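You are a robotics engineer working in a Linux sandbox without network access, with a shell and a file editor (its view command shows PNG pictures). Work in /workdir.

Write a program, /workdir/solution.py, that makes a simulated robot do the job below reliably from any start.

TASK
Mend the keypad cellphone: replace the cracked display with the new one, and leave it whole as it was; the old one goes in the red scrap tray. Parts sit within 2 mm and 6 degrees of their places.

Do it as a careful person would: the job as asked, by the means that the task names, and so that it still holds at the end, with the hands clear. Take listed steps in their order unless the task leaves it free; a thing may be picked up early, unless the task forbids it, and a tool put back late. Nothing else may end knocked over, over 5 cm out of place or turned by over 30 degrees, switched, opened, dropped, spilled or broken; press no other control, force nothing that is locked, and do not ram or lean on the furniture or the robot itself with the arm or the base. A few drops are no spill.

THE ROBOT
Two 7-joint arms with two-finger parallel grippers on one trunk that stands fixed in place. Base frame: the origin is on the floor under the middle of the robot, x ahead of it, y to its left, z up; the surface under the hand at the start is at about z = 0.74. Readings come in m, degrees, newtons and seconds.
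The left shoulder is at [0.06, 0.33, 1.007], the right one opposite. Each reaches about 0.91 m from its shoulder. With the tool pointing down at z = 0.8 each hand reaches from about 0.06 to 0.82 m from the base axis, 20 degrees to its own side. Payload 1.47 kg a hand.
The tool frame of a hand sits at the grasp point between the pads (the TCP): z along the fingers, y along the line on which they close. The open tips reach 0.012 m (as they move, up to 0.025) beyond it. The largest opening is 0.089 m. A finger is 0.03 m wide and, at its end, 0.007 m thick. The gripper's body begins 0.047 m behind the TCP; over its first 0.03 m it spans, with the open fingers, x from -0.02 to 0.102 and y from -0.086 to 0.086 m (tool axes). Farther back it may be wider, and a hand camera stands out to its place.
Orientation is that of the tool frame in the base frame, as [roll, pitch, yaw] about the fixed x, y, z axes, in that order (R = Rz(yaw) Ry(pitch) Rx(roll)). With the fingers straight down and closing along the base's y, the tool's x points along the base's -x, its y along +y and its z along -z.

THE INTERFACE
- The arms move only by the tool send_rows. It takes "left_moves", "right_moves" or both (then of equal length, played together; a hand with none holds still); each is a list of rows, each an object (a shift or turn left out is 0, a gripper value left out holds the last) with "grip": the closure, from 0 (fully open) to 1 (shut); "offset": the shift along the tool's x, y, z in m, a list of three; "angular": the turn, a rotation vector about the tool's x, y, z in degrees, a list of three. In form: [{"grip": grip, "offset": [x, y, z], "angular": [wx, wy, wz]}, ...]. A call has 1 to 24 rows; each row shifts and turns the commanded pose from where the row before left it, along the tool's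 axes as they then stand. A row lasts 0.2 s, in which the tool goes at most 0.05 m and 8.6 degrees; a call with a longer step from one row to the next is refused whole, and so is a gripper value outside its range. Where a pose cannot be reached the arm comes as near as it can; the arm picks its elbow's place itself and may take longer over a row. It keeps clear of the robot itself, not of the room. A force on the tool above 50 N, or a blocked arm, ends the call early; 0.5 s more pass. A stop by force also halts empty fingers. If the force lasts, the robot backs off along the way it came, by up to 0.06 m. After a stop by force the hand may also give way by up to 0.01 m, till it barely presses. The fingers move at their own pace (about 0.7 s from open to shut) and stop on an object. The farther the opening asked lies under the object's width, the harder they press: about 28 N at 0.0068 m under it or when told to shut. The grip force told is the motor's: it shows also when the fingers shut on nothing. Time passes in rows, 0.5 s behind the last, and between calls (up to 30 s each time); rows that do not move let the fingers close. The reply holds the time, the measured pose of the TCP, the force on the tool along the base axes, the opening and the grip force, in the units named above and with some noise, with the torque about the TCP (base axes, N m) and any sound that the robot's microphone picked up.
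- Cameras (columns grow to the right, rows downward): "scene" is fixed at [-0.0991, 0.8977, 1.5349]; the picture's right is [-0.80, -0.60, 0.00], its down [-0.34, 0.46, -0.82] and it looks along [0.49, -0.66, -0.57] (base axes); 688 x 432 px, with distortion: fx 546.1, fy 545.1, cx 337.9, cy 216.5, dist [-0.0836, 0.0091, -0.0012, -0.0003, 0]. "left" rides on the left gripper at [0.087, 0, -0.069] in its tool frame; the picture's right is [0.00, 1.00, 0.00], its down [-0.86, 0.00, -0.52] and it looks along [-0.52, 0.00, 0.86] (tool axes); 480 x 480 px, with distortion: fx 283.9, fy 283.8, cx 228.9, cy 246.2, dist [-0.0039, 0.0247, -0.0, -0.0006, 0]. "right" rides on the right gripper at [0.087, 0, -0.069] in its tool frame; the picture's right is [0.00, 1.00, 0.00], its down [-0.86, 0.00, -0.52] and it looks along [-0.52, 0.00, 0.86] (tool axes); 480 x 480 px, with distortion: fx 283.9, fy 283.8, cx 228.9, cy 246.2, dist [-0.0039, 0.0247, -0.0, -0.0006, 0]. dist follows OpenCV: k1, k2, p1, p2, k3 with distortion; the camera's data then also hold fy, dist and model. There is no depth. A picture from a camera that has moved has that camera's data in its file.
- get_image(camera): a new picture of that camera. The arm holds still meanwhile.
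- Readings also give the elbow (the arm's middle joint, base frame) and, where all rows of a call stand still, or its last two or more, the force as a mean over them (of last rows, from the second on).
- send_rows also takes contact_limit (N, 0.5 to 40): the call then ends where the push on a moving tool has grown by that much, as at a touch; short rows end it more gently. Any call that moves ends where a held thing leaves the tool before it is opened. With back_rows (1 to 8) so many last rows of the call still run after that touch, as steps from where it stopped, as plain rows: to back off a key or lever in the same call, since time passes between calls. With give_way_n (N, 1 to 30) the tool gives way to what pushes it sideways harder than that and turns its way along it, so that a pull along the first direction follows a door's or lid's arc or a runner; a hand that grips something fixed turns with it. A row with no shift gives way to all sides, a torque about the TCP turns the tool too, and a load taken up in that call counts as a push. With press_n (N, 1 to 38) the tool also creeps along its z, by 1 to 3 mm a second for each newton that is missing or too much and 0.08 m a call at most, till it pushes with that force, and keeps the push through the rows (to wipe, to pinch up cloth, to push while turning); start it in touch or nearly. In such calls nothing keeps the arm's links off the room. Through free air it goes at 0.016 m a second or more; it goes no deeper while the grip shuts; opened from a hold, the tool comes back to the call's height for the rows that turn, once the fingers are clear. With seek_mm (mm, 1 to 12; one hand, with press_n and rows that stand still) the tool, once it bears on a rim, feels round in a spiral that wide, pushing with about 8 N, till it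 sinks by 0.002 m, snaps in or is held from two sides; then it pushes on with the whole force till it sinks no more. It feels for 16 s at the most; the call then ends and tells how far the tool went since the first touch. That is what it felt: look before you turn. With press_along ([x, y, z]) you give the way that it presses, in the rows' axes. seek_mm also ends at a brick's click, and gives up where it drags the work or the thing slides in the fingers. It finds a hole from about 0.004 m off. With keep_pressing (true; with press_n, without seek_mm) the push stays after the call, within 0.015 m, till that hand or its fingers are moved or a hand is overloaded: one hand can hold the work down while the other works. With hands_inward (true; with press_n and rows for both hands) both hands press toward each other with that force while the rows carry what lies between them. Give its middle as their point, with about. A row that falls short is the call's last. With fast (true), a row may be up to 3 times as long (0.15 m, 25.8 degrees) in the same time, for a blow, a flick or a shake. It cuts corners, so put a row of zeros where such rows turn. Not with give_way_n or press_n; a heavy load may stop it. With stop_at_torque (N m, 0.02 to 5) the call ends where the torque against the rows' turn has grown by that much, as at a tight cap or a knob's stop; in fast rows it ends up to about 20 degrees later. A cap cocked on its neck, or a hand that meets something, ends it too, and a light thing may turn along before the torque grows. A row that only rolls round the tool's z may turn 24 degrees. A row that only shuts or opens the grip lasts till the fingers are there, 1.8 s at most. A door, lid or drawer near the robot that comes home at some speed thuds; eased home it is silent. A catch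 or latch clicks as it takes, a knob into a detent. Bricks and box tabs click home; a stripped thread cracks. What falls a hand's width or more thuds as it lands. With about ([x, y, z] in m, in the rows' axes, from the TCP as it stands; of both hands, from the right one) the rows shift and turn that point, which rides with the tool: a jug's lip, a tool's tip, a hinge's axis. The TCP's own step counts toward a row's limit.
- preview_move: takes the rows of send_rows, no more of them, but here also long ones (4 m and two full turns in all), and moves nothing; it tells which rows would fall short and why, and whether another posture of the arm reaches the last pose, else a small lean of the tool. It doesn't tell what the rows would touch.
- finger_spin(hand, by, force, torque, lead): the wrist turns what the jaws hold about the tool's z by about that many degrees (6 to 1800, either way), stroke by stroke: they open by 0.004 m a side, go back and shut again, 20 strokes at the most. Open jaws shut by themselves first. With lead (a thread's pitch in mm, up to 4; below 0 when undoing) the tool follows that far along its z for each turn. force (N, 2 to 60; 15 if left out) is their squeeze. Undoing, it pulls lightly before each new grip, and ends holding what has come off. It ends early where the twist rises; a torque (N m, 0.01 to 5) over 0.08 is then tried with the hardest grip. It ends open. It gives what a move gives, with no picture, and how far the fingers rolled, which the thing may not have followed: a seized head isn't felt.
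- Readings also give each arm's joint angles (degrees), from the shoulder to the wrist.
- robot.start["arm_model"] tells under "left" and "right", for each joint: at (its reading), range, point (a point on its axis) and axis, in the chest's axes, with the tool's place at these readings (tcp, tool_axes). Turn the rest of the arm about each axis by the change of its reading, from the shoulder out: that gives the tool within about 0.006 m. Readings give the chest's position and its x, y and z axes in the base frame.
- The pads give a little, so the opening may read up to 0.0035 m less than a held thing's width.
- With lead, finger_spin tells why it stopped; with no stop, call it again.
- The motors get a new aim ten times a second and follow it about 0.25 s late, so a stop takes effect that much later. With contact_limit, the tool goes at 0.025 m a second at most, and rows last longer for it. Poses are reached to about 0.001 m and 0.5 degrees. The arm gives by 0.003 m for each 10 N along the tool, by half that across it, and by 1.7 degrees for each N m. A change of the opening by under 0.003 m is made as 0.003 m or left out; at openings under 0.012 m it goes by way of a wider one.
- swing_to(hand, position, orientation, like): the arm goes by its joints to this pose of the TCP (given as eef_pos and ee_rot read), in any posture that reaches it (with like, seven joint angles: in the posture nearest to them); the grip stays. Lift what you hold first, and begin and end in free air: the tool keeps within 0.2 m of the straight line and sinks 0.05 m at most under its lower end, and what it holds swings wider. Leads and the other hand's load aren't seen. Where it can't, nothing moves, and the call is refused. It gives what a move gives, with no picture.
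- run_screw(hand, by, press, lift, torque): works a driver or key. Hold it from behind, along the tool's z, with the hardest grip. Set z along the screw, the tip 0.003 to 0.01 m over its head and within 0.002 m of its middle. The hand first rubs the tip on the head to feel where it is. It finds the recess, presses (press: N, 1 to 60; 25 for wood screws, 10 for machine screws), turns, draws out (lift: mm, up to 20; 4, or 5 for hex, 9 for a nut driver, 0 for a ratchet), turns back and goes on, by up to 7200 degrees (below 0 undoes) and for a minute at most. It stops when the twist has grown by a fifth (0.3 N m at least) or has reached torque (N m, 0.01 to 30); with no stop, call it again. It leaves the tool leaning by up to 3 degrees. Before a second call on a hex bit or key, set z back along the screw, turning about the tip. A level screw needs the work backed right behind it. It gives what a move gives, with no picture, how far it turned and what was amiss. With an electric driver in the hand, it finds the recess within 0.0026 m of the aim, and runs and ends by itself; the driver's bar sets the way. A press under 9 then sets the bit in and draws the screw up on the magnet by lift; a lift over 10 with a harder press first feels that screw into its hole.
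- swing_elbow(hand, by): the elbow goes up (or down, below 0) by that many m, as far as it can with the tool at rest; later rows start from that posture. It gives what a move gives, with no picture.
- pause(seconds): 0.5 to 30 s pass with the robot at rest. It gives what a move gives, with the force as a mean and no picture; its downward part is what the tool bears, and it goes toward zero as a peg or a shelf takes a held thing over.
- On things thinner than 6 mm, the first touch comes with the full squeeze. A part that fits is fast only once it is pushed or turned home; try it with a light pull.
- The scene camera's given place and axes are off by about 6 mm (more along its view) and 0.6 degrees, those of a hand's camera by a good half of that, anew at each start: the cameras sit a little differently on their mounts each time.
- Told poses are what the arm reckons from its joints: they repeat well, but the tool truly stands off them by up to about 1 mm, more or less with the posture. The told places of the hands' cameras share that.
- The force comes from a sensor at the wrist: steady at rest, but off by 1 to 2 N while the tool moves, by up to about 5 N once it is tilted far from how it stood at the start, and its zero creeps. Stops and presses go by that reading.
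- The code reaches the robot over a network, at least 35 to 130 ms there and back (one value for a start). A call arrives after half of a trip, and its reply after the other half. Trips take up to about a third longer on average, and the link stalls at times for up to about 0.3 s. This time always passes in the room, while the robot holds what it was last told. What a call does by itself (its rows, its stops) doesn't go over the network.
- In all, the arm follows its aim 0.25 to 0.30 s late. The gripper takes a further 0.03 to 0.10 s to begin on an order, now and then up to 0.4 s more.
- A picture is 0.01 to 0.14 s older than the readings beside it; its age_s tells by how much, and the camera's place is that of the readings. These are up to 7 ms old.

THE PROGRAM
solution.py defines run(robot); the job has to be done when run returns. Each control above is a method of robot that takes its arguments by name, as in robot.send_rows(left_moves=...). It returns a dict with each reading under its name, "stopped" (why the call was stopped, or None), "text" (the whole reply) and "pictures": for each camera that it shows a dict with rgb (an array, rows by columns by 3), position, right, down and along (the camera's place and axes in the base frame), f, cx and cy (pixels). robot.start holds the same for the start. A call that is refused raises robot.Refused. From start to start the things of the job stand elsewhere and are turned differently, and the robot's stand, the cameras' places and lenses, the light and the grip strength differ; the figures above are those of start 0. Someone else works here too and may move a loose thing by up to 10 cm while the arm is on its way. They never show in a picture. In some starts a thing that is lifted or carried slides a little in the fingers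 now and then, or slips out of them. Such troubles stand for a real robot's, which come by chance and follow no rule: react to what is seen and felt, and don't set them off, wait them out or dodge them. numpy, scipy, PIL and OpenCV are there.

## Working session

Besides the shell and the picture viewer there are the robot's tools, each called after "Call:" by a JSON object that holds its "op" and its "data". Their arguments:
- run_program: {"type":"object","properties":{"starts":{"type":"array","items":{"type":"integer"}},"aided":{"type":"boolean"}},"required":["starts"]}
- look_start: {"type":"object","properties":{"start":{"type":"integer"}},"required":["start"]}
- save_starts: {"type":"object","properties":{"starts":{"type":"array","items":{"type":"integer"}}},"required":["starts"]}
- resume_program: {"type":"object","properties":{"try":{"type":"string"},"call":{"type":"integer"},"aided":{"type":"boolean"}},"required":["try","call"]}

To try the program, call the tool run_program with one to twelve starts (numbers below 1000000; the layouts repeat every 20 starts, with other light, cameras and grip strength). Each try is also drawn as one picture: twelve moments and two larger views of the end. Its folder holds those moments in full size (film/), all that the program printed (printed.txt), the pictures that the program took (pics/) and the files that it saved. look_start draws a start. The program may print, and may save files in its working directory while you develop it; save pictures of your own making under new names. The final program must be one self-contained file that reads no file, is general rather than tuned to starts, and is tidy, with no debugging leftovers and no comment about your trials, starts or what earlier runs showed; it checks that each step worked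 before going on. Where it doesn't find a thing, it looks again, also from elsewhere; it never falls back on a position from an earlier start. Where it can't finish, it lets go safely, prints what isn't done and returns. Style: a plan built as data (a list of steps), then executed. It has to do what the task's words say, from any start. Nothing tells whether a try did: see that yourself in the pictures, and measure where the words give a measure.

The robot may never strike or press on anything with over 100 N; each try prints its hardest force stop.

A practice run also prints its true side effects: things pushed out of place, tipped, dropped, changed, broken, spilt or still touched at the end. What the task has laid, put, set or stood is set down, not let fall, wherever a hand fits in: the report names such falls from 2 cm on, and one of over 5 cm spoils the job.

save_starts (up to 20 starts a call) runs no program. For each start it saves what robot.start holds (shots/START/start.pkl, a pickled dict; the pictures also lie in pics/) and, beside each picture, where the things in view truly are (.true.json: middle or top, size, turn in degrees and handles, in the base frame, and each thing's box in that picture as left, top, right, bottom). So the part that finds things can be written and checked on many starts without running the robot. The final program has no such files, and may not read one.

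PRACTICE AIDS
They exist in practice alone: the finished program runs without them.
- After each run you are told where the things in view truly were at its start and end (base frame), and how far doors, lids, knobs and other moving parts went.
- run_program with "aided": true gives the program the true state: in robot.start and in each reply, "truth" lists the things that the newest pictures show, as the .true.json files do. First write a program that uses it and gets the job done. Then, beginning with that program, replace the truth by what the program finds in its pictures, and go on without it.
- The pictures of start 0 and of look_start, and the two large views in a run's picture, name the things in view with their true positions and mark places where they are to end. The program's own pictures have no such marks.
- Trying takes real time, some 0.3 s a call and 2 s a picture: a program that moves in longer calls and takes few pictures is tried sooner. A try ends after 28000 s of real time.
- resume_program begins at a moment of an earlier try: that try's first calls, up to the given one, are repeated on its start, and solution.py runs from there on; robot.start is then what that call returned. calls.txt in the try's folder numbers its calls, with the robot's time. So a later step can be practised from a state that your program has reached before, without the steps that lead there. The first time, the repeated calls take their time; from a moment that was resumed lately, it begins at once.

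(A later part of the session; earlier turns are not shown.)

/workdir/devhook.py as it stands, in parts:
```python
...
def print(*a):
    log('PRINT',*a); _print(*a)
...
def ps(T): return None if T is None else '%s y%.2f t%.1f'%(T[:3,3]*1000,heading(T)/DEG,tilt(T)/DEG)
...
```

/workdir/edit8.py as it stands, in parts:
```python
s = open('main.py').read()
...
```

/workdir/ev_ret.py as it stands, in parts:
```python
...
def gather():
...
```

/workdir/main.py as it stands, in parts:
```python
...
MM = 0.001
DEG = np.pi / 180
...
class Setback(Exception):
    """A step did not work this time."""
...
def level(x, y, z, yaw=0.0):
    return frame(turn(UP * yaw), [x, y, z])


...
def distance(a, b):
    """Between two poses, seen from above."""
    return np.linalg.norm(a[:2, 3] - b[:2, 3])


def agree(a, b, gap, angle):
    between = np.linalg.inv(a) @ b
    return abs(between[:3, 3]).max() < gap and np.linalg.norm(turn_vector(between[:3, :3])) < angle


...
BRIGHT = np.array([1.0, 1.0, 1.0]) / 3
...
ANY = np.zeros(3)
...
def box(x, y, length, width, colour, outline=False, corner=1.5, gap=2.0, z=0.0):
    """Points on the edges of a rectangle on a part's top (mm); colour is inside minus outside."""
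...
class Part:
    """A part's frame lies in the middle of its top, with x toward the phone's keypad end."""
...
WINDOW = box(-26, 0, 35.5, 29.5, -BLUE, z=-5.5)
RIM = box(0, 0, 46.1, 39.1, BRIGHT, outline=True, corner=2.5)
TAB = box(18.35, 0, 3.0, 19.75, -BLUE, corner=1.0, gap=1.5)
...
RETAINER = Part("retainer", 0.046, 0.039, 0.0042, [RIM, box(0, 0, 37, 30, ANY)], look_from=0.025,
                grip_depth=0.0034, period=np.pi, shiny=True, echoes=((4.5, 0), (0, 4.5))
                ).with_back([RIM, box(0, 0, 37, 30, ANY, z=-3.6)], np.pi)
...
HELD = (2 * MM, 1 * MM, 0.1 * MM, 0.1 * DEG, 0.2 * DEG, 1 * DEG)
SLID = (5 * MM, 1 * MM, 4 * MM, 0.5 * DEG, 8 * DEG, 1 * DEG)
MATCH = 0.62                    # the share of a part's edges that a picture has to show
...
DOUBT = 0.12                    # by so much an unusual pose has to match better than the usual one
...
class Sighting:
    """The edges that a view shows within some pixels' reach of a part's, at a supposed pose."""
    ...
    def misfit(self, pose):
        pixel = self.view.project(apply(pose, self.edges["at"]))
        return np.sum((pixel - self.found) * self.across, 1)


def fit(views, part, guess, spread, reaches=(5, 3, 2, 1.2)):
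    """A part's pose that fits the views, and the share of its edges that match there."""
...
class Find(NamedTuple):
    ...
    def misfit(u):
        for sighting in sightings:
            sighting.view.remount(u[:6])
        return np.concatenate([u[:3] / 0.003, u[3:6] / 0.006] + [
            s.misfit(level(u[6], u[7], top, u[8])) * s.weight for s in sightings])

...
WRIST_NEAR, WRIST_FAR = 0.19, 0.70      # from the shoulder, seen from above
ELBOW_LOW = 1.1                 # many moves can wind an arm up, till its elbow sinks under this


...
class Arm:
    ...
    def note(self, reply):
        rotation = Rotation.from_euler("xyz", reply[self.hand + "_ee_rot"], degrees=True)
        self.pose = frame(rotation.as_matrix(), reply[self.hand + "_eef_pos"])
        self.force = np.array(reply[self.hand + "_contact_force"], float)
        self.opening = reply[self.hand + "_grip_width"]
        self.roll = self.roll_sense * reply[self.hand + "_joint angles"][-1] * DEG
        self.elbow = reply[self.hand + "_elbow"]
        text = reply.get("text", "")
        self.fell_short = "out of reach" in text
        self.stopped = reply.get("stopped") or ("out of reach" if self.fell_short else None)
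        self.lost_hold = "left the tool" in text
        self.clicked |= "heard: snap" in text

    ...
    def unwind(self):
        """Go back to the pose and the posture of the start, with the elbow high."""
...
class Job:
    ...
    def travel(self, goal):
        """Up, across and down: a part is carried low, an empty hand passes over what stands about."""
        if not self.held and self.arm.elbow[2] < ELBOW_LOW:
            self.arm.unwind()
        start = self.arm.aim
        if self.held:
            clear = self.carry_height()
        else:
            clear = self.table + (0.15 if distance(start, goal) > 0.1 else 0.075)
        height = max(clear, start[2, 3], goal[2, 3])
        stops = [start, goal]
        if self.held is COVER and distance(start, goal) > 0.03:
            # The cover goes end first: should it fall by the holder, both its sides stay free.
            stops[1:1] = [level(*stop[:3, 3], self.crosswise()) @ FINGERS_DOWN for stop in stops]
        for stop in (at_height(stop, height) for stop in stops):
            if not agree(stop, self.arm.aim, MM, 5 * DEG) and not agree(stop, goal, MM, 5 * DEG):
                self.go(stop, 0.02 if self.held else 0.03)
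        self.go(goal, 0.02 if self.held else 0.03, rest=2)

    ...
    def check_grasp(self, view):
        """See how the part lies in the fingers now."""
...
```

```bash
cd /workdir && sed -n 860,1400p main.py; cat devhook.py mk.sh
```

```text
    def locate(self, part):
        """Find a part where it was last seen or, with an empty hand, anywhere about."""
        look = self.look_round if part in self.fallen else self.close_look
        known = self.where.get(part)
        find = None if known is None else look(part, known)
        if not find and not self.held:
            guesses = (guess for near in (known, self.phone) if near is not None
                       for guess in self.survey(part, near))
            find = next(filter(None, (look(part, guess) for guess in guesses)), None)
        if not find:
            if part is not TRAY:
                self.fallen.add(part)
            raise Setback(f"the {part.name} isn't to be seen")
        self.where[part] = find.pose
        return find

    def overview(self, x):
        """A picture of the table on the robot's side of the phone, from over this x of the phone."""
        self.arm.jaws(FULL_OPENING)
        station = self.phone @ level(x, -0.07 * self.far_side, 0)
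        self.travel(self.camera_over(station, 0, 0, self.table + 0.27))
        return self.arm.look()

    def parking_spot(self, part, yaw):
        """A pose for the part on bare table near the phone, on the robot's side of it."""
        plane = level(*self.phone[:2, 3], self.table, yaw)
        wish = apply(self.phone, np.array([0.05 if part is COVER else -0.04, -0.1 * self.far_side, 0]))
        for x, room in ((0.14, 0.035), (0.22, 0.028), (0.1, 0.02)):
            table = TableMap(self.overview(x), plane)
            table.leave_out(part, self.where[part])
            spots = table.spots(part.length + room, part.width + 2 * room)
            spots = spots[(apply(np.linalg.inv(self.phone), spots)[:, 1] * self.far_side <= 0)
                          & self.arm.reaches(spots)]
            if len(spots):
                x, y, _ = spots[np.linalg.norm(spots - wish, axis=1).argmin()]
                return level(x, y, self.table + part.height, yaw)
        raise Setback(f"there is no room for the {part.name}")

    def ground(self, points, but):
        """The heights under points of the table, the holder, the tray and the parts but this one."""
        def inside(pose, length, width):
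            local = apply(np.linalg.inv(levelled(pose)), points)[:, :2]
            return (abs(local) < np.array([length, width]) / 2 + MM).all(1)

        tops = [inside(self.phone @ level(x, y, 0), length, width) * height
                for x, y, length, width, height in np.array(BLOCKS) * MM]
        for part, pose in self.where.items():
            if part is not but and not self.on_phone(pose):
                solid = inside(pose, part.length, part.width)
                if part is TRAY:
                    solid &= ~inside(pose, part.length - 0.012, part.width - 0.012)
                tops.append(solid * (pose[2, 3] - self.table))
        return self.table + np.max(tops, 0)

    # ---- handling

    def overlap(self, part, grip):
        """How far the open hand would reach into the ground."""
        hand = apply(grip.tool, hand_outline(grip.span, grip.play))
        return (self.ground(hand, part.front) - hand[:, 2]).max()

    def failures(self, grip):
        return sum(agree(grip.tool, other.tool, 6 * MM, 20 * DEG) for other in self.failed)

    def cramped(self, find):
        """Whether the hand can't take a part in the usual way."""
        grip = usual_grip(find.face, find.pose)
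        return (tilt(find.pose) > 22 * DEG or self.failures(grip) > 1
                or not self.on_phone(find.pose) and self.overlap(find.face, grip) > 2 * MM)

    def grips(self, part, pose):
        """The grips on a part's sides or ends that leave the hand room, each with its merit."""
        for closing, along, span, side in ((pose[:3, 1], pose[:3, 0], part.width, part.length),
                                           (pose[:3, 0], pose[:3, 1], part.length, part.width)):
            if span + PLAY > FULL_OPENING or abs(closing[2]) > 0.5:
                continue
            ahead = np.cross(closing, UP) / np.linalg.norm(closing[:2])
            if ahead @ (self.phone[:3, 0] + self.far_side * self.phone[:3, 1]) < 0:
                ahead, closing = -ahead, -closing
            axes = np.column_stack([ahead, closing, np.cross(ahead, closing)])
            core = pose[:3, 3] - 0.7 * part.height * pose[:3, 2]
            line = core + np.arange(-side / 2 + 3 * MM, side / 2 - 3 * MM, MM)[:, None] * along
            for play, pitch, offset in product((PLAY, PLAY / 2), (0, 14, -14, 28, -28),
                                               np.linspace(-0.75, 0.75, 25)):
                tips = frame(axes @ turn([0, pitch * DEG, 0]), core + offset * side * along)
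                grip = Grip(tips @ level(0, 0, finger_length(span)) @ FINGERS_DOWN, span, play)
                rise = max(self.overlap(part, grip) + 0.2 * MM, -6 * MM)
                grip = grip._replace(tool=shifted(grip.tool, rise * grip.way_up()),
                                     slack=grip.slack + max(-rise, 0))
                x, _, z = apply(np.linalg.inv(grip.tool), line).T
                held = MM * np.sum((abs(x) < FINGER_HALF_WIDTH) & (z < finger_length(span)) & (z > 0))
                if held > 3.5 * MM and self.overlap(part, grip) < 0:
                    askew = np.arccos(min(tips[:3, 2] @ pose[:3, 2], 1))
                    awkward = abs(offset) + askew + tilt(tips) / 2 + (play < PLAY)
                    yield grip, min(held / 0.02, 1) - 0.4 * awkward

    def move_clear(self, find):
        """Take a cramped part wherever the hand has room, and lay it on bare table."""
        part, pose = find.face, upright(find.pose)
        self.fallen.add(part.front)
        grip, _ = max(self.grips(part, pose), key=lambda g: g[1] - self.failures(g[0]), default=(None, 0))
        if not grip:
            raise Setback(f"the fingers have no room round the {part.name}")
        spot = self.parking_spot(part.front, heading(pose))
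        self.hover(part, grip, 0.02)
        self.close_on(part, pose, grip)
        tool = level(0, 0, 0, heading(grip.tool)) @ FINGERS_DOWN
        tool = shifted(tool, spot[:3, 3] - (tool @ self.grasp)[:3, 3])
        self.set_down(at_height(tool, self.table + self.underhang(tool)) @ self.grasp)
        self.fallen.add(part.front)

    def turn_over(self, find):
        """Pass a part that lies face down to the other hand, which lays it down face up."""
        part, back = find.face.front, find.face
        spot = self.parking_spot(part, heading(self.phone))
        self.pick(find)
        meeting = frame(turn([-90 * DEG * self.arm.side, 0, 0]), [0.36, 0, self.table + 0.2])
        self.go(at_height(self.arm.aim, meeting[2, 3]))
        self.go(self.tool_for(meeting), rest=2)
        self.arm.settle(self.arm.aim)

        grip = level(-back.grip_x, 0, finger_length(part.width) - part.height - 1.5 * MM, np.pi) @ FINGERS_DOWN
        tool = meeting @ frame(turn([np.pi, 0, 0]), -UP * part.height) @ grip
        self.other.jaws(part.width + 0.016)
        for goal, step in ((tool @ level(0, 0, -0.06), 0.03), (tool, 0.01)):
            if not self.other.move(goal, step, rest=2):
                raise Setback("the other hand didn't get there")
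        self.other.settle(tool)
        self.other.jaws(part.width - 8 * MM)
        if abs(self.other.opening - part.width) > 2.5 * MM:
            raise Setback(f"the other hand missed the {part.name}")

        self.arm.jaws(part.width + 0.016)
        self.arm, self.other = self.other, self.arm
        self.held, self.grasp, self.origin = part, np.linalg.inv(grip), spot @ grip
        self.make_room()
        self.go(at_height(self.origin, meeting[2, 3]))
        self.go(at_height(self.origin, self.carry_height()))
        self.set_down(spot)
        self.fallen.add(part)
        self.change_back()

    def change_back(self):
        """The working hand takes over again."""
        if self.arm.hand != WORKING_HAND:
            self.arm.move(at_height(self.arm.aim, self.table + 0.25))
            self.arm, self.other = self.other, self.arm
            self.other.step_aside()

    def make_ready(self, part, find=None, any_face=False):
        """Find a part so that it can be picked up: if need be it is moved clear or turned over."""
        for _ in range(5):
            find = find or self.locate(part)
            if self.cramped(find):
                self.move_clear(find)
            elif find.face is part or any_face:
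                return find
            else:
                self.turn_over(find)
            find = None
        raise Setback(f"the {part.name} doesn't come to lie well")

    def hover(self, part, grip, height):
        """Bring the open fingers to some way over a grip."""
        above = shifted(grip.tool, height * grip.way_up())
        self.travel(shifted(above, max(self.table + 0.075 - above[2, 3], 0) * grip.way_up()))
        self.arm.jaws(grip.span + grip.play)
        if self.arm.feel(above, 5 * MM, 5.0):
            self.failed.append(grip)
            raise Setback(f"something is in the way over the {part.name}")
        self.go(above, rest=1)

    def pick(self, find):
        """Take a part by its long sides, after a last look from just above."""
        part = find.face
        self.hover(part, usual_grip(part, find.pose), part.grip_depth + 6 * MM)
        last = self.arm.look()
        pose = upright(fit_lying([*find.views, last], part, find.pose, self.floors(part))[0])
        if fit([last], part, pose, HELD)[1] < MATCH / 2:
            self.failed.append(usual_grip(part, pose))
            raise Setback(f"the {part.name} has been moved")
        if part in self.untouched and agree(pose, self.seat[part], 1.5 * MM, 1.5 * DEG):
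            self.seat[part] = pose
        self.untouched.discard(part)
        grip = usual_grip(part, pose)
        self.go(shifted(grip.tool, (part.grip_depth + 2 * MM) * grip.way_up()), 0.01)
        self.close_on(part, pose, grip)

    def close_on(self, part, pose, grip):
        """Feel down round a part, shut the fingers on it and lift it."""
        arm, tool = self.arm, grip.tool
        self.failed.append(grip)
        arm.settle(arm.aim)
        if arm.feel(tool):
            short = arm.pose[2, 3] - tool[2, 3]
            if short > grip.slack:
                raise Setback(f"the fingers met something before they were round the {part.name}")
            tool = shifted(tool, max(short + 0.8 * MM, 0) * grip.way_up())
            self.go(tool)
        arm.settle(tool)
        grasp, self.origin = np.linalg.inv(arm.pose) @ pose, arm.aim
        arm.jaws(grip.span - 8 * MM)
        if abs(arm.opening - grip.span) > 2.5 * MM:
            raise Setback(f"the fingers missed the {part.name}")
        self.held, self.span, self.grasp = part, grip.span, grasp
        self.go(shifted(arm.aim, UP * 0.02), 2 * MM)
        self.failed.clear()
        self.go(at_height(arm.aim, self.carry_height()), 0.01)

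    def check_grasp(self, view):
        """See how the part lies in the fingers now."""
        part, expected = self.held, self.arm.pose @ self.grasp
        guesses = [expected @ level(x * MM, 0, z * MM) for x in (0, -4, 4, -8, 8) for z in (0, -3)]
        pose, share = max((fit([view], part, g, SLID) for g in guesses), key=lambda f: f[1])
        steady, steady_share = fit([view], part, expected, HELD)
        if max(share, steady_share) < MATCH * 0.7:
            raise Setback(f"the {part.name} doesn't lie in the fingers as it should")
        if steady_share >= share - DOUBT or agree(pose, expected, 2.5 * MM, 4 * DEG):
            pose = steady
        self.grasp = np.linalg.inv(self.arm.pose) @ pose

    def tool_for(self, pose):
        return pose @ np.linalg.inv(self.grasp)

    def release(self):
        self.arm.jaws(self.span + PLAY)
        self.let_go(tidily=True)
        self.go(shifted(self.arm.aim, UP * 0.015), 5 * MM)

    def lower(self, tool, slack):
        """From carrying height, feel down to where the tool should meet the ground under its part."""
        self.go(shifted(tool, UP * slack), 0.01)
        touched = self.arm.feel_down(tool[2, 3] - 8 * MM)
        self.check_hold()
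        if not touched or self.arm.pose[2, 3] > tool[2, 3] + 0.015:
            raise Setback(f"the ground under the {self.held.name} isn't where it should be")

    def set_down(self, pose):
        tool = self.arm.leaned_to_reach(self.tool_for(pose))
        self.travel(at_height(tool, self.table + CARRY + self.underhang(tool)))
        self.lower(tool, 0.022)
        self.release()

    def bring_to_seat(self, seat, tolerance):
        """Carry the held part to just over its seat and lower it till it touches."""
        arm = self.arm
        self.travel(at_height(self.tool_for(seat), self.carry_height()))
        self.check_grasp(arm.look())
        self.go(shifted(self.tool_for(seat), UP * 6 * MM), 0.01, rest=2)
        self.check_grasp(arm.look())
        tool = self.tool_for(seat)
        self.go(shifted(tool, UP * 3 * MM), 0.01)
        arm.settle(arm.aim, tolerance)
        touched = arm.feel_down(tool[2, 3] - 4 * MM)
        self.check_hold()
        if not touched:
            raise Setback(f"the {self.held.name} didn't meet its seat")
        return tool

    def recover(self):
        """Make the hand empty and free: a part that it holds goes back where it came from."""
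        arm = self.arm
        self.other.jaws(FULL_OPENING)
        self.other.step_aside()
        if self.held and arm.opening > self.span - 4 * MM:
            height = max(arm.aim[2, 3], self.carry_height())
            arm.move(at_height(arm.aim, height), 0.01)
            arm.move(at_height(self.origin, height), 0.02)
            arm.feel_down(self.origin[2, 3] - 0.015)
        if self.held:
            arm.jaws(self.span + PLAY)
            self.let_go(tidily=False)
        elif arm.aim[2, 3] < self.table + 0.07:
            arm.jaws(arm.opening + 0.015)
        if not arm.near_aim():
            arm.aim = arm.pose
        arm.escape(at_height(arm.aim, max(arm.aim[2, 3], self.table + 0.09)))
        self.change_back()

    # ---- the steps

    def make_room(self):
        if not self.other.step_aside():
            raise Setback("the other hand is in the way")

    def glimpse_phone(self):
        """The cover's rough pose, from the first pictures or else from stations over the table."""
        middle, floors = level(0.48, 0, 0), [self.table + SHELL]
        if COVER not in self.where:
            for arm in (self.arm, self.other):
                for find in search([View(self.robot.start["pictures"][arm.hand])], COVER, middle, 0.25, floors):
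                    return levelled(find.pose)
        for x, y in ((0.45, -0.12), (0.45, 0.05), (0.45, -0.25), (0.55, -0.12), (0.35, -0.12), (0.45, 0.2)):
            self.travel(self.camera_over(level(x, y, 0, -90 * DEG), 0, 0, self.table + 0.31))
            for find in search([self.arm.look()], COVER, level(x, y + 0.1, 0), 0.25, floors):
                return levelled(find.pose)
        raise Setback("the phone isn't to be seen")

    def measure_phone(self):
        """Find the phone, feel its height, and calibrate the hand's camera on its keypad."""
        arm = self.arm
        arm.mount = np.zeros(6)
        cover = self.where[COVER] = self.glimpse_phone()
        sightings = []
        for x, yaw, height in ((0, 0, 0.16), (0, -50, 0.07), (0, 40, 0.07), (0, 0, 0.045), (-0.035, 0, 0.055)):
            self.travel(cover @ level(x, 0, height, yaw * DEG) @ FINGERS_DOWN)
            view = arm.look()
            rotations = [turn(UP * (heading(cover) + 2 * DEG * k)) for k in range(-3, 4)]
            guesses = rough_matches(view, COVER, cover[:3, 3], 0.02, rotations)
            pose, share = max((fit([view], COVER, g, ANYHOW) for g in [cover, *guesses]), key=lambda f: f[1])
            if share > 0.85:
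                sightings.append(Sighting(view, COVER, pose, 1.2))
                cover = levelled(pose)
        if len(sightings) < 4:
            raise Setback("the phone isn't seen well enough")
        _, cover = calibrate(sightings, cover)

        opening = 0.032         # the fingers then come down beside the window
        arm.jaws(opening)
        self.travel(cover @ level(DISPLAY_X, 0, finger_length(opening) + 0.015) @ FINGERS_DOWN)
        if not arm.feel_down(arm.aim[2, 3] - 0.03):
            raise Setback("the phone wasn't felt")
        top = arm.pose[2, 3] - finger_length(opening)
        self.go(shifted(arm.aim, UP * 0.02), 0.01)
        arm.mount, cover = calibrate(sightings, at_height(cover, top))
        self.table = top - COVER_TOP
        self.phone = cover
        for part, x in ((COVER, 0), (RETAINER, DISPLAY_X), (OLD, DISPLAY_X)):
            self.seat[part] = self.where[part] = cover @ level(x, 0, SHELL + part.height - COVER_TOP)
        self.untouched = set(self.seat)
        self.far_side = np.sign(cover[:2, 1] @ cover[:2, 3])

    def take_stock(self, *parts):
        """See that these are there before the phone is taken apart."""
        views = {x: self.overview(x) for x in (0.22, 0.02)}
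        for part in parts:
            finds = [find for x, view in views.items()
                     for find in self.search([view], [part], self.phone @ level(x - 0.14, 0, 0), 0.25)]
            if finds:
                self.where[part] = max(finds, key=lambda f: f.share).pose
            self.locate(part)

    def on_phone(self, pose):
        return pose[2, 3] > self.table + SHELL - 5 * MM and distance(pose, self.phone) < 0.09

    def take_off(self, part):
        """Pull a part off the phone and lay it on the table, face up and with room round it."""
        find = self.make_ready(part)
        spot = self.parking_spot(part, self.crosswise() if part is COVER else heading(self.phone))
        if distance(find.pose, spot) > 0.03:
            self.pick(find)
            self.set_down(spot)
            if self.on_phone(self.locate(part).pose):
                raise Setback(f"the {part.name} is still on the phone")

    def in_tray(self, pose):
        x, y, z = apply(np.linalg.inv(self.where[TRAY]), pose[:3, 3])
        return abs(x) < TRAY.length / 2 - 0.008 and abs(y) < TRAY.width / 2 - 0.008 and z < -0.004

    def scrap(self, part):
        """Lay a part in the scrap tray."""
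        self.locate(TRAY)
        find = self.locate(part)
        if self.in_tray(find.pose):
            return
        self.pick(self.make_ready(part, find, any_face=True))
        self.set_down(at_height(self.locate(TRAY).pose, self.table + TRAY_FLOOR + part.height))
        self.locate(TRAY)
        if not self.in_tray(self.locate(part).pose):
            raise Setback(f"the {part.name} isn't in the tray")

    def between_ribs(self, find):
        seat, pose = self.seat[OLD], find.pose
        return (find.face is NEW and self.on_phone(pose)
                and agree(at_height(pose, seat[2, 3]), seat, 0.9 * MM, 1.4 * DEG))

    def lay_in(self, part):
        """Lay a display between the ribs of the phone."""
        find = self.locate(part)
        if self.between_ribs(find):
            return
        self.pick(self.make_ready(part, find))
        tool = self.bring_to_seat(self.seat[OLD], 0.25 * MM)
        self.arm.settle(at_height(tool, self.arm.pose[2, 3]), 0.25 * MM)
        if self.arm.pose[2, 3] > tool[2, 3] + 0.5 * MM:
            self.arm.feel_down(tool[2, 3] - MM)
        self.release()
        if not self.between_ribs(self.locate(part)):
            raise Setback(f"the {part.name} doesn't lie between the ribs")

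    def snap_on(self, part):
        """Put a part on its seat and press it home: first in the grip, if need be then from above."""
        arm, seat = self.arm, self.seat[part]
        if part is RETAINER and (part in self.fallen or self.on_phone(self.where[part])):
            self.take_off(RETAINER)     # it may have shifted the display
            self.lay_in(NEW)
        self.pick(self.make_ready(part))
        arm.clicked = False
        self.bring_to_seat(seat, 0.4 * MM)
        arm.press(17)
        self.release()
        pose = self.locate(part).pose
        if not arm.clicked and distance(pose, seat) < 1.5 * MM and agree(pose, seat, 2.2 * MM, 4 * DEG):
            opening = 0.023
            arm.jaws(opening)
            self.travel(seat @ level(0, 0, finger_length(opening) + 5 * MM) @ FINGERS_DOWN)
            arm.settle(arm.aim)
            arm.feel_down(arm.aim[2, 3] - 0.01)
            arm.press(40)
            self.go(shifted(arm.aim, UP * 0.015), 5 * MM)
            pose = self.locate(part).pose
        if not arm.clicked or not agree(pose, seat, 1.8 * MM, 3 * DEG):
            raise Setback(f"the {part.name} hasn't snapped home")

    def withdraw(self):
        self.go(at_height(self.arm.aim, max(self.arm.aim[2, 3], self.table + 0.2)))
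        self.arm.jaws(FULL_OPENING)


PLAN = [
    ("move the other hand aside", Job.make_room, ()),
    ("measure the phone", Job.measure_phone, ()),
    ("find the new display and the scrap tray", Job.take_stock, (NEW, TRAY)),
    ("take off the cover", Job.take_off, (COVER,)),
    ("take off the retainer", Job.take_off, (RETAINER,)),
    ("put the cracked display in the scrap tray", Job.scrap, (OLD,)),
    ("lay in the new display", Job.lay_in, (NEW,)),
    ("snap on the retainer", Job.snap_on, (RETAINER,)),
    ("snap on the cover", Job.snap_on, (COVER,)),
    ("take the hand away", Job.withdraw, ()),
]
ATTEMPTS = 10


def attempt(job, name, action, arguments):
    """Try a step once; where it fails, say why and free the hands."""
    try:
        action(job, *arguments)
        return True
    except (Setback, job.robot.Refused) as trouble:
        print(f"{name}: {trouble}")
    with suppress(job.robot.Refused):
        job.recover()
    return False


def run(robot):
    job = Job(robot)
    for number, step in enumerate(PLAN):
        if not any(attempt(job, *step) for _ in range(ATTEMPTS)):
            attempt(job, *PLAN[-1])
            print("Not done: " + "; ".join(name for name, _, _ in PLAN[number:-1]))
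            return
    print("The phone is mended.")


# ======== development hooks (not part of the final program)
import pickle, time as _time, traceback
np.set_printoptions(precision=2,suppress=True,linewidth=200)
LOG=open('log.txt','w'); _J={}
def log(*a):
    LOG.write(' '.join(str(x) for x in a)+'\n'); LOG.flush()
_print=print
def print(*a):
    log('PRINT',*a); _print(*a)
def rel(A,B):
    D=np.linalg.inv(A)@B; return np.concatenate([D[:3,3]*1000,turn_vector(D[:3,:3])/DEG])
def ps(T): return None if T is None else '%s y%.2f t%.1f'%(T[:3,3]*1000,heading(T)/DEG,tilt(T)/DEG)
def _wrap(cls,name,after):
    f=getattr(cls,name)
    def g(self,*a,**k):
        r=f(self,*a,**k); after(self,r,*a,**k); return r
    setattr(cls,name,g)
def _note(self,r,reply):
    _J['n']=_J.get('n',-2)+1; _J['t']=reply.get('time')
    if self.hand=='left': _J.setdefault('post',[]).append([self.elbow[2],*reply['left_joint angles'][:3]])
    ex=[l[:170] for l in reply.get('text','').split('\n') if l and not l.startswith(('left_','right_','left joints','right joints','chest','time','stops so')) and 'as much as' not in l]
    if ex and _J['n']>0: log('    [%d] t%s'%(_J['n'],_J['t']),ex,'w',self.opening,'F',self.force)
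_wrap(Arm,'note',_note)
def _look(self):
    g=self.robot.get_image(camera=self.hand); p=g['pictures'][self.hand]; _J['n']+=1
    view=View(p,self.mount); self.pose=view.told@np.linalg.inv(self.camera)
    d=dict(p); d['mount']=self.mount; d['truth']=g.get('truth'); d['pose']=self.pose; d['w']=self.opening
    pickle.dump(d,open('v%03d.pkl'%_J['n'],'wb')); view.n=_J['n']
    return view
Arm.look=_look
_fit=fit; _last=[]; _two=[]
def fit(views,part,guess,spread,*a):
    r=_fit(views,part,guess,spread,*a); _last.append(r[1]); return r
_fl=fit_lying
def fit_lying(views,part,guess,floors):
    r=_fl(views,part,guess,floors); _two.append(r[1]); return r
_pk=Job.pick
def _pick(self,find):
    log('   pick',find.face.name,'back'*(find.face is not find.face.front),ps(find.pose)); _pk(self,find); log('   picked d',rel(find.pose,self.origin@self.grasp))
Job.pick=_pick
_se=search
def search(views,part,*a):
    _two.clear(); R=_se(views,part,*a); r=R[0].pose if R else None; j=_J['job']; _two.sort(reverse=True)
    log('   see v%s'%getattr(views[0],'n','-'),part.name+' back'*(part is not part.front),'x%d'%len(views),ps(r),len(R),'q%.2f'%R[0].share if R else '',np.array(_two[:3]),
        ('seat '+str(rel(j.seat.get(part,j.seat.get(OLD)),r)[[0,1,2,5]])) if r is not None and part is not TRAY and j.seat and j.on_phone(r) else ''); return R
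_co=Job.close_on; _mc=Job.move_clear
def _move_clear(self,f):
    log('   clear',f.face.name,'back'*(f.face is not f.face.front),'at',rel(self.phone,levelled(f.pose))[[0,1,2,5]].round()+[0,0,40,0],'tilt %.0f'%(tilt(f.pose)/DEG))
    def co(part,pose,grip):
        log('   clear grip span %.0f'%(grip.span*1000),'tool in part',rel(pose,grip.tool@level(0,0,finger_length(grip.span))@FINGERS_DOWN).round(),'hand tilt %.0f yaw %.0f'%(tilt(grip.tool)/DEG,heading(grip.tool)/DEG)); _co(self,part,pose,grip)
    self.close_on=co
    try: _mc(self,f)
    finally: del self.close_on
Job.move_clear=_move_clear
_to=Job.turn_over
def _turn(self,f):
    log('   turn over'); _to(self,f); log('   turned')
Job.turn_over=_turn
_cg=Job.check_grasp
def _check_grasp(self,view):
    g=self.grasp; _last.clear()
    try: _cg(self,view)
    finally: log('   grasp v%s'%view.n,rel(g,self.grasp),'q slid %.2f held %.2f'%(max(_last[:-1]),_last[-1]),'w',self.arm.opening)
Job.check_grasp=_check_grasp
_wrap(Arm,'feel',lambda s,r,g,*a:log('   feel',r,'z %.1f to %.1f'%(s.pose[2,3]*1000,g[2,3]*1000),s.force) if r or not a else 0)
_wrap(Job,'bring_to_seat',lambda s,r,seat,tol:log('   at seat',rel(seat,s.arm.pose@s.grasp),s.arm.force))
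_cal=calibrate
def calibrate(*a):
    m,c=_cal(*a); log('   phone',ps(c),'mount',m[:3]*1000,m[3:]/DEG); return m,c
_wrap(Job,'parking_spot',lambda s,r,p,y:log('   spot',rel(s.phone,r)[:2]))
_mv=Arm.move; _pr=Arm.press
def _press(self,limit):
    fs=[]
    def mv(*a,**k):
        r=_mv(self,*a,**k); fs.append('%.0f/%.0f/%.0f@%.1f'%(*self.force,self.pose[2,3]*1000%100)); return r
    self.move=mv; _pr(self,limit); del self.move; log('   press',limit,self.clicked,' '.join(fs[-5:]),'w',self.opening)
Arm.press=_press
_jw=Arm.jaws
def _jaws(self,o):
    _jw(self,o)
    if self.opening>o+0.003 and o<0.08: log('   gripped',self.opening,ps(self.pose),self.force)
Arm.jaws=_jaws
_wrap(Job,'__init__',lambda s,r,robot:_J.update(job=s))
def _step(name,action):
    def g(job,*a):
        P=np.array(_J['post']); _J['post']=_J['post'][-1:]; log('   posture elbow %.3f j1 %.0f..%.0f j2 %.0f..%.0f j3 %.0f..%.0f'%(P[:,0].min(),P[:,1].min(),P[:,1].max(),P[:,2].min(),P[:,2].max(),P[:,3].min(),P[:,3].max()))
        _J['step']=name; log('STEP',name,'call',_J['n'],'t',_J['t'],'cpu %.0f'%_time.process_time()); action(job,*a)
    return g
PLAN=[(n,_step(n,a),x) for n,a,x in PLAN]
_wrap(Arm,'unwind',lambda s,r:log('   unwind',ps(s.pose),s.elbow,s.stopped))
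#!/bin/bash
cat main.py devhook.py > solution.py
if [ -n "$1" ]; then echo "SEED=$1" >> solution.py; cat drophook.py >> solution.py; fi
```

```bash
cd /workdir && ls runs | tail -15; cat lg.sh; cat sum.sh; ./lg.sh 041 "posture|STEP|unwind" | cut -c1-120 | head -90
```

```text
037_start6
037_start7
038_start5
039_start5
040_start5
041_start10
041_start11
041_start14
041_start17
041_start19
041_start2
041_start4
041_start5
041_start8
041_start9
#!/bin/bash
# lg.sh N [pattern]: condensed logs of the last N runs
for d in $(ls -d runs/* | tail -$1); do echo "=== $d"; grep -E "${2:-PRINT|stopped|thud|Error}" $d/log.txt | cut -c1-${3:-170}; done
#!/bin/bash
for d in $(ls -dt runs/* | head -$1 | sort); do echo "=== $d"; grep -E "${2:-DEVDROP|PRINT|clear|turn|spot}" $d/log.txt | grep -v "slipped out" | cut -c1-${3:-140} | head -${4:-40}; done
=== runs/032_start3
=== runs/033_start9
=== runs/034_start1
STEP move the other hand aside call 0 t 0.0 cpu 0
STEP measure the phone call 1 t 3.2 cpu 0
STEP find the new display and the scrap tray call 20 t 34.9 cpu 5
STEP take off the cover call 26 t 47.4 cpu 13
STEP take off the cover call 54 t 86.7 cpu 14
STEP take off the retainer call 102 t 213.3 cpu 126
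STEP take off the retainer call 133 t 256.3 cpu 127
STEP put the cracked display in the scrap tray call 227 t 459.8 cpu 201
STEP put the cracked display in the scrap tray call 262 t 501.4 cpu 201
STEP put the cracked display in the scrap tray call 274 t 535.4 cpu 225
STEP put the cracked display in the scrap tray call 285 t 568.2 cpu 249
STEP put the cracked display in the scrap tray call 296 t 601.5 cpu 274
STEP put the cracked display in the scrap tray call 307 t 637.3 cpu 301
STEP put the cracked display in the scrap tray call 318 t 666.5 cpu 322
STEP take the hand away call 329 t 695.9 cpu 343
=== runs/034_start12
STEP move the other hand aside call 0 t 0.0 cpu 0
STEP measure the phone call 1 t 3.1 cpu 0
STEP find the new display and the scrap tray call 21 t 35.0 cpu 4
STEP take off the cover call 27 t 47.4 cpu 12
STEP take off the cover call 57 t 87.2 cpu 13
STEP take off the retainer call 103 t 210.4 cpu 136
STEP take off the retainer call 133 t 254.0 cpu 137
STEP put the cracked display in the scrap tray call 178 t 373.9 cpu 221
STEP put the cracked display in the scrap tray call 202 t 405.7 cpu 221
STEP put the cracked display in the scrap tray call 237 t 486.1 cpu 268
STEP lay in the new display call 347 t 717.2 cpu 375
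STEP lay in the new display call 371 t 758.0 cpu 375
STEP snap on the retainer call 422 t 850.5 cpu 420
STEP snap on the retainer call 468 t 909.2 cpu 430
STEP snap on the retainer call 495 t 971.6 cpu 462
STEP snap on the cover call 578 t 1096.8 cpu 496
STEP snap on the cover call 609 t 1139.6 cpu 503
STEP snap on the cover call 627 t 1191.7 cpu 545
STEP snap on the cover call 645 t 1243.4 cpu 584
STEP snap on the cover call 664 t 1299.7 cpu 622
STEP snap on the cover call 686 t 1333.9 cpu 627
STEP take the hand away call 767 t 1448.6 cpu 640
=== runs/034_start14
STEP move the other hand aside call 0 t 0.0 cpu 0
STEP measure the phone call 1 t 4.2 cpu 0
STEP find the new display and the scrap tray call 21 t 35.4 cpu 5
STEP take off the cover call 27 t 48.1 cpu 10
STEP take off the cover call 61 t 88.0 cpu 10
STEP take off the retainer call 107 t 210.6 cpu 170
STEP take off the retainer call 135 t 273.8 cpu 172
STEP put the cracked display in the scrap tray call 189 t 390.9 cpu 242
STEP put the cracked display in the scrap tray call 215 t 449.7 cpu 242
STEP put the cracked display in the scrap tray call 250 t 533.1 cpu 294
STEP put the cracked display in the scrap tray call 289 t 592.6 cpu 317
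STEP lay in the new display call 300 t 601.8 cpu 319
STEP snap on the retainer call 341 t 648.2 cpu 320
STEP snap on the retainer call 380 t 735.4 cpu 373
STEP snap on the retainer call 414 t 836.3 cpu 439
STEP snap on the cover call 547 t 1135.2 cpu 568
STEP snap on the cover call 578 t 1178.7 cpu 574
STEP snap on the cover call 646 t 1334.7 cpu 660
STEP snap on the cover call 661 t 1409.3 cpu 742
STEP snap on the cover call 668 t 1444.9 cpu 782
STEP snap on the cover call 675 t 1480.5 cpu 826
STEP snap on the cover call 682 t 1516.0 cpu 868
STEP take the hand away call 689 t 1551.6 cpu 913
=== runs/034_start16
STEP move the other hand aside call 0 t 0.0 cpu 0
STEP measure the phone call 1 t 3.8 cpu 0
STEP find the new display and the scrap tray call 20 t 35.5 cpu 5
STEP take off the cover call 26 t 48.3 cpu 13
STEP take off the cover call 51 t 86.3 cpu 14
STEP take off the retainer call 91 t 200.1 cpu 126
STEP take off the retainer call 121 t 238.8 cpu 127
STEP take off the retainer call 136 t 263.5 cpu 139
STEP take off the retainer call 143 t 276.2 cpu 145
STEP take off the retainer call 150 t 288.3 cpu 152
STEP take off the retainer call 157 t 300.6 cpu 158
STEP take off the retainer call 164 t 312.5 cpu 164
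STEP take the hand away call 171 t 324.5 cpu 170
=== runs/034_start3
STEP move the other hand aside call 0 t 0.0 cpu 0
STEP measure the phone call 1 t 4.0 cpu 0
STEP find the new display and the scrap tray call 20 t 34.2 cpu 5
STEP take off the cover call 26 t 47.0 cpu 10
STEP take off the cover call 54 t 82.8 cpu 11
STEP take off the retainer call 94 t 194.8 cpu 133
STEP put the cracked display in the scrap tray call 128 t 242.7 cpu 135
STEP put the cracked display in the scrap tray call 164 t 281.8 cpu 135
STEP put the cracked display in the scrap tray call 192 t 333.3 cpu 161
STEP put the cracked display in the scrap tray call 222 t 363.4 cpu 162grep: runs/032_start3/log.txt: No such file or directory
grep: runs/033_start9/log.txt: No such file or directory
```

```bash
cd /workdir && cat ev_ret.py; cat edit10.py | head -30
```

```text
import pickle,glob,re,numpy as np,sys
from main import *
np.set_printoptions(precision=2,suppress=True,linewidth=200)
def vec(l): return np.array([float(x) for x in re.search(r'\[(.*?)\]',l).group(1).split()])
def gather():
    S=[]
    for d in sorted(glob.glob('runs/0[234]*')):
        try: L=open(d+'/log.txt').read().split('\n')
        except: continue
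        step=''; table=None
        for l in L:
            if l.startswith('STEP'): step=l
            if l.startswith('   phone'): table=vec(l)[2]*MM-COVER_TOP
            m=re.match(r'   grasp v(\d+)',l); k=re.match(r'   see v(\d+) retainer (x1 )?\[',l)
            if m and 'retainer' in step or k and ' t0.0' in l:
                n=int((m or k).group(1))
                try: v=pickle.load(open('%s/v%03d.pkl'%(d,n),'rb'))
                except: continue
                t=[t for t in v['truth'] or [] if 'retainer' in t['name'] and 'centre' in t]
                if not t or t[0]['tilt']>1: continue
                c=np.array(t[0]['centre'])
                if m:
                    pose=v['pose']@np.linalg.inv(grip_on(RETAINER)); kind='hand'
                    e=(np.linalg.inv(pose)@np.append(c,1))[0]
                    if abs(e)>0.003: continue
                else:
                    pose=level(*(vec(l)*MM),float(re.search(r' y(-?[\d.]+)',l).group(1))*DEG); kind='seat' if c[2]>0.77 else 'table'
                    if np.linalg.norm(pose[:2,3]-c[:2])>0.002 or c[2]>0.7755 or 0.743<c[2]<0.77: continue
                S.append((kind,d[5:],n,View(v,v['mount']),pose,c))
    return S
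if __name__=='__main__':
    S=gather()
    for kind in ('hand','table','seat'):
        R=[];Q=[];N=0
        for k,d,n,v,pose,c in S:
            if k!=kind: continue
            p,q=fit([v],RETAINER,pose,HELD); s=Sighting(v,RETAINER,p,2.0); e=s.misfit(p); Q.append(q); N+=1
            r=[]
            for g in (0,1):
                for o in ((1,0),(-1,0),(0,1),(0,-1)):
                    m=(RETAINER.group==g)&(RETAINER.edges['out'][:,:2]==o).all(1)&(s.strength>2.5)
                    r.append(-np.median(e[m]) if m.sum()>3 else np.nan)
            R.append(r)
        R=np.array(R); print(kind,N,'q',np.percentile(Q,[10,50,90])); print('  outward px: outer +x -x +y -y | inner'); print('  ',np.nanmedian(R,0)); print('   sd',np.nanstd(R,0))
s = open('main.py').read()
def rep(a, b, n=1):
    global s
    assert s.count(a) == n, (s.count(a), a)
    s = s.replace(a, b)

# out of reach is a stop
rep('''        self.stopped = reply.get("stopped")
        self.lost_hold = "left the tool" in reply.get("text", "")
        self.clicked |= "heard: snap" in reply.get("text", "")
''', '''        self.elbow = reply[self.hand + "_elbow"]
        text = reply.get("text", "")
        self.fell_short = "out of reach" in text
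        self.stopped = reply.get("stopped") or ("out of reach" if self.fell_short else None)
        self.lost_hold = "left the tool" in text
        self.clicked |= "heard: snap" in text
''')
rep('''                if "contact_limit" in options and not self.lost_hold:
''', '''                if "contact_limit" in options and self.touched():
''')
rep('''    def near_aim(self):''', '''    def touched(self):
        return bool(self.stopped) and not self.lost_hold and not self.fell_short

    def near_aim(self):''')
rep('''        return not self.move(goal, step, contact_limit=limit) and not self.lost_hold
''', '''        self.move(goal, step, contact_limit=limit)
        return self.touched()
''')
rep('''({arm.stopped or 'it fell short'})''', '''({arm.stopped or 'held back'})''')
rep('''    def step_aside(self):''', '''    def unwind(self):
```

```bash
cd /workdir && ./lg.sh 10 "posture|unwind" | cut -c1-90 | awk '/===/{printf "\n%s: ",$2} /posture/{printf "%s/%s ",$3,$5} /unwind/{printf "UNWIND "}'; echo; python3 ev_ret.py
```

```text
runs/041_start10: 1.303/39..39 1.303/39..39 1.282/37..44 1.191/31..58 1.264/53..86 1.276/80..90 1.204/77..86 1.159/46..154 1.273/81..116 1.274/58..89 
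runs/041_start11: 1.304/40..40 1.304/40..40 1.281/38..44 1.264/38..58 1.264/50..78 1.280/63..78 1.217/58..72 1.258/51..79 1.279/64..75 1.276/44..68 
runs/041_start14: 1.290/56..56 1.290/56..56 1.290/44..56 1.201/27..64 1.276/59..84 1.282/78..100 1.174/76..173 1.103/55..156 1.178/94..138 1.240/76..116 1.281/69..82 
runs/041_start17: 1.302/39..39 1.302/39..39 1.283/37..43 1.264/33..58 1.264/53..82 1.278/74..85 1.212/71..80 1.254/51..102 1.280/78..102 1.279/68..82 1.275/48..74 
runs/041_start19: 1.287/76..76 1.287/76..76 1.245/71..84 1.160/67..176 1.160/152..176 1.124/135..172 1.023/132..175 UNWIND 1.037/74..149 1.211/57..90 1.219/90..147 1.102/75..169 1.129/144..176 
runs/041_start2: 1.300/53..53 1.300/53..53 1.159/46..57 1.159/15..66 1.149/45..86 1.133/37..93 1.129/36..61 1.133/22..56 1.133/35..57 1.153/42..88 
runs/041_start4: 1.299/38..38 1.299/38..38 1.251/33..49 1.227/36..54 1.227/52..90 1.238/64..92 1.168/60..74 1.215/48..84 1.265/72..94 1.226/74..105 1.209/68..122 
runs/041_start5: 1.300/38..38 1.300/38..38 1.283/36..42 1.234/30..57 1.264/52..84 1.277/76..85 1.208/73..84 1.219/47..157 1.285/78..114 1.278/75..91 1.275/75..105 1.275/55..83 
runs/041_start8: 1.289/62..62 1.289/62..62 1.254/53..66 1.222/53..72 1.222/70..112 1.237/80..120 1.153/78..100 1.205/67..165 1.231/84..147 1.206/80..130 
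runs/041_start9: 1.302/29..29 1.302/29..29 1.256/29..48 1.227/38..54 1.227/48..59 1.244/45..78 1.255/55..78 1.167/51..64 1.222/49..66 1.254/61..73 1.243/50..83 
hand 112 q [0.7  0.82 0.96]
  outward px: outer +x -x +y -y | inner
   [  nan  0.08 -0.62 -0.6  -0.   -0.04 -0.1  -0.12]
   sd [ nan 0.43 0.2  0.19 0.21 0.21 0.19 0.19]
table 132 q [0.9  0.96 0.99]
  outward px: outer +x -x +y -y | inner
   [-0.43 -0.2  -0.23 -0.14  0.25  0.    0.13  0.04]
   sd [0.18 0.15 0.08 0.06 0.31 0.15 0.16 0.09]
seat 141 q [0.84 0.93 0.98]
  outward px: outer +x -x +y -y | inner
   [-0.16 -0.03 -0.04  0.01  0.06 -0.51  0.29  0.04]
   sd [0.11 0.11 0.1  0.08 0.13 0.46 0.51 0.57]/workdir/ev_ret.py:44: RuntimeWarning: All-NaN slice encountered
  R=np.array(R); print(kind,N,'q',np.percentile(Q,[10,50,90])); print('  outward px: outer +x -x +y -y | inner'); print('  ',np.nanmedian(R,0)); print('   sd',np.nanstd(R,0))
numpy/lib/_nanfunctions_impl.py:2015: RuntimeWarning: Degrees of freedom <= 0 for slice.
  var = nanvar(a, axis=axis, dtype=dtype, out=out, ddof=ddof,
```

```bash
cd /workdir && cat > ev_ret2.py <<'EOF'
import pickle,numpy as np,sys,warnings
warnings.simplefilter('ignore')
import main
from main import *
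from ev_ret import gather
np.set_printoptions(precision=2,suppress=True,linewidth=200)
S=gather()
def mk(L,W,z,l,w,zi):
    return Part("retainer", 0.046, 0.039, 0.0042, [box(0,0,L,W,BRIGHT,outline=True,corner=2.5,z=z), box(0, 0, l, w, ANY,z=zi)], look_from=0.025, grip_depth=0.0034, period=np.pi, shiny=True)
for var in eval(sys.argv[1]):
    P=mk(*var); print(var)
    for kind in ('hand','table','seat'):
        R=[];Q=[];E=[]
        for k,d,n,v,pose,c in S:
            if k!=kind: continue
            p,q=fit([v],P,pose,HELD); s=Sighting(v,P,p,2.0); e=s.misfit(p); Q.append(q)
            E.append((np.linalg.inv(p)@np.append(c,1))[:2]*1000)
            r=[]
            for g in (0,1):
                for o in ((1,0),(-1,0),(0,1),(0,-1)):
                    m=(P.group==g)&(P.edges['out'][:,:2]==o).all(1)&(s.strength>2.5)
                    r.append(-np.median(e[m]) if m.sum()>3 else np.nan)
            R.append(r)
        print('  %5s'%kind,'q',np.percentile(Q,[3,10,50]),np.nanmedian(np.array(R),0),'err',np.median(E,0),np.std(E,0))
EOF
python3 ev_ret2.py "[(46.1,39.1,0,37,30,0),(46,39,-0.5,37,30,0),(45.9,38.9,-0.5,37,30,0),(46,39,-1,37,30,0),(45.8,38.8,0,37,30,0),(45.8,38.7,0,37,30,0)]"
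```

```text
(46.1, 39.1, 0, 37, 30, 0)
   hand q [0.63 0.7  0.82] [  nan  0.08 -0.62 -0.6  -0.   -0.04 -0.1  -0.12] err [ 0.37 -0.03] [0.59 0.56]
  table q [0.88 0.9  0.96] [-0.43 -0.2  -0.23 -0.14  0.25  0.    0.13  0.04] err [-0.03  0.03] [0.54 0.66]
   seat q [0.78 0.84 0.93] [-0.16 -0.03 -0.04  0.01  0.06 -0.51  0.29  0.04] err [0.23 0.01] [0.54 0.54]
(46, 39, -0.5, 37, 30, 0)
   hand q [0.76 0.79 0.83] [  nan  0.04 -0.28 -0.24  0.02 -0.07 -0.09 -0.11] err [ 0.35 -0.03] [0.59 0.56]
  table q [0.88 0.89 0.97] [-0.19  0.06  0.02  0.08  0.37 -0.12  0.15  0.03] err [0.03 0.03] [0.54 0.65]
   seat q [0.78 0.84 0.92] [ 0.01  0.39  0.22  0.31  0.1  -0.6   0.24  0.02] err [0.23 0.01] [0.54 0.54]
(45.9, 38.9, -0.5, 37, 30, 0)
   hand q [0.76 0.78 0.83] [  nan  0.05 -0.17 -0.13  0.02 -0.06 -0.09 -0.11] err [ 0.34 -0.03] [0.59 0.56]
  table q [0.88 0.9  0.97] [-0.1   0.16  0.11  0.18  0.36 -0.1   0.14  0.03] err [0.03 0.03] [0.54 0.65]
   seat q [0.73 0.8  0.92] [ 0.06  0.56  0.29  0.46  0.02 -0.53  0.2   0.03] err [0.19 0.  ] [0.54 0.54]
(46, 39, -1, 37, 30, 0)
   hand q [0.8  0.82 0.87] [  nan -0.54 -0.02 -0.02 -0.05  0.04 -0.09 -0.1 ] err [ 0.26 -0.03] [0.59 0.56]
  table q [0.86 0.89 0.96] [-0.11  0.28  0.14  0.22  0.47 -0.19  0.13  0.04] err [0.08 0.03] [0.54 0.65]
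   seat q [0.67 0.71 0.85] [-0.    0.78  0.33  0.56  0.1  -0.58  0.16  0.04] err [ 0.25 -0.04] [0.54 0.54]
(45.8, 38.8, 0, 37, 30, 0)
   hand q [0.8  0.82 0.89] [  nan  0.18 -0.29 -0.27 -0.   -0.07 -0.09 -0.12] err [ 0.37 -0.03] [0.58 0.56]
  table q [0.89 0.91 0.98] [-0.08  0.06  0.07  0.15  0.23 -0.01  0.14  0.02] err [-0.03  0.03] [0.54 0.66]
   seat q [0.75 0.84 0.93] [ 0.13  0.33  0.24  0.37 -0.07 -0.46  0.23  0.03] err [0.16 0.01] [0.54 0.54]
(45.8, 38.7, 0, 37, 30, 0)
   hand q [0.78 0.82 0.88] [  nan  0.17 -0.18 -0.17  0.   -0.07 -0.09 -0.12] err [ 0.37 -0.02] [0.58 0.56]
  table q [0.89 0.91 0.98] [-0.08  0.06  0.16  0.26  0.23 -0.01  0.14  0.03] err [-0.03  0.03] [0.54 0.66]
   seat q [0.72 0.8  0.92] [ 0.13  0.33  0.31  0.52 -0.07 -0.47  0.17  0.04] err [ 0.16 -0.02] [0.54 0.54]
```

```bash
cd /workdir && cp main.py main_v6.py && cat > edit11.py <<'EOF'
s = open('main.py').read()
def rep(a, b, n=1):
    global s
    assert s.count(a) == n, (s.count(a), a)
    s = s.replace(a, b)
rep('RIM = box(0, 0, 46.1, 39.1, BRIGHT','RIM = box(0, 0, 45.8, 38.8, BRIGHT')
rep('''        pose, share = max((fit([view], part, g, SLID) for g in guesses), key=lambda f: f[1])
        steady, steady_share = fit([view], part, expected, HELD)
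        if max(share, steady_share) < MATCH * 0.7:
            raise Setback(f"the {part.name} doesn't lie in the fingers as it should")
        if steady_share >= share - DOUBT or agree(pose, expected, 2.5 * MM, 4 * DEG):
            pose = steady
        self.grasp = np.linalg.inv(self.arm.pose) @ pose
''','''        fits = [fit([view], part, guess, SLID) for guess in guesses]
        slid, slid_share = max(fits, key=lambda f: f[1])
        steady, steady_share = fit([view], part, expected, HELD)
        usual = max([steady_share] + [s for pose, s in fits if agree(pose, expected, 2.5 * MM, 4 * DEG)])
        if max(slid_share, usual) < MATCH * 0.7:
            raise Setback(f"the {part.name} doesn't lie in the fingers as it should")
        self.grasp = np.linalg.inv(self.arm.pose) @ (slid if slid_share - DOUBT > usual else steady)
''')
rep('''ELBOW_LOW = 1.1                 # many moves can wind an arm up, till its elbow sinks under this
''','''# Many moves can wind an arm up: its first joint then passes this angle, or its elbow sinks under this.
SHOULDER_WOUND, ELBOW_LOW = 120 * DEG, 1.1
''')
rep('''        self.roll = self.roll_sense * reply[self.hand + "_joint angles"][-1] * DEG
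        self.elbow = reply[self.hand + "_elbow"]
''','''        joints = np.array(reply[self.hand + "_joint angles"]) * DEG
        self.roll = self.roll_sense * joints[-1]
        self.wound_up = abs(joints[0]) > SHOULDER_WOUND or reply[self.hand + "_elbow"][2] < ELBOW_LOW
''')
rep('''        if not self.held and self.arm.elbow[2] < ELBOW_LOW:
            self.arm.unwind()
''','''        if self.arm.wound_up and not self.held and distance(self.arm.aim, goal) > 0.1:
            self.arm.unwind()
''')
open('main.py','w').write(s)
s=open('devhook.py').read()
rep("[self.elbow[2],*reply","[reply['left_elbow'][2],*reply")
rep("ps(s.pose),s.elbow,s.stopped","ps(s.pose),s.wound_up,s.stopped")
open('devhook.py','w').write(s)
EOF
python3 edit11.py && cat > ev_slide.py <<'EOF'
import numpy as np,types,warnings
from main import *
from ev_ret import gather
np.set_printoptions(precision=1,suppress=True,linewidth=200)
S=[s for s in gather() if s[0]=='hand']
for off in (0,2,-2,4.5,-4.5,7,-7):
    E=[]
    for k,d,n,v,pose,c in S[::1 if off==0 else 3]:
        p0,_=fit([v],RETAINER,pose,HELD)
        j=Job.__new__(Job); j.held=RETAINER; j.arm=types.SimpleNamespace(pose=np.eye(4)); j.grasp=pose@level(off*MM,0,0)
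        try: j.check_grasp(v); e=(np.linalg.inv(p0)@j.grasp)[:3,3]*1000
        except Setback: e=np.array([99,99,99.])
        E.append(e)
        if off==0 and abs(e).max()>0.8: print(d,n,e)
    E=np.array(E); print(off,len(E),'bad x',(abs(E[:,0])>1.2).sum(),'refused',(E[:,0]==99).sum(),'median',np.median(E,0),np.sort(E[:,0][abs(E[:,0])>1.2]))
EOF
time python3 ev_slide.py
```

```text
0 112 bad x 0 refused 0 median [0. 0. 0.] []
2 38 bad x 10 refused 0 median [0. 0. 0.] [1.5 1.5 1.8 2.2 2.3 3.9 4.4 4.4 4.5 4.6]
-2 38 bad x 0 refused 0 median [-0.  0. -0.] []
4.5 38 bad x 18 refused 0 median [ 0.9  0.  -0. ] [4.4 4.4 4.4 4.4 4.4 4.4 4.5 4.5 4.5 4.5 4.5 4.5 4.5 4.6 4.6 4.6 4.7 6.4]
-4.5 38 bad x 4 refused 0 median [-0.2  0.  -0.4] [-3.1 -2.7 -2.7  6.1]
7 38 bad x 21 refused 0 median [ 6.2  0.  -0. ] [6.1 6.2 6.2 6.3 6.3 6.4 6.4 6.7 6.9 7.  7.4 7.4 7.5 7.5 7.6 7.7 7.8 7.8 8.  8.1 8.2]
-7 38 bad x 0 refused 0 median [-0.2  0.  -0.5] []
real	0m33.303s
user	0m33.186s
sys	0m0.308s
```

```bash
cd /workdir && ./mk.sh && python3 -c "import ast;ast.parse(open('solution.py').read())"
```

```text
(no output)
```

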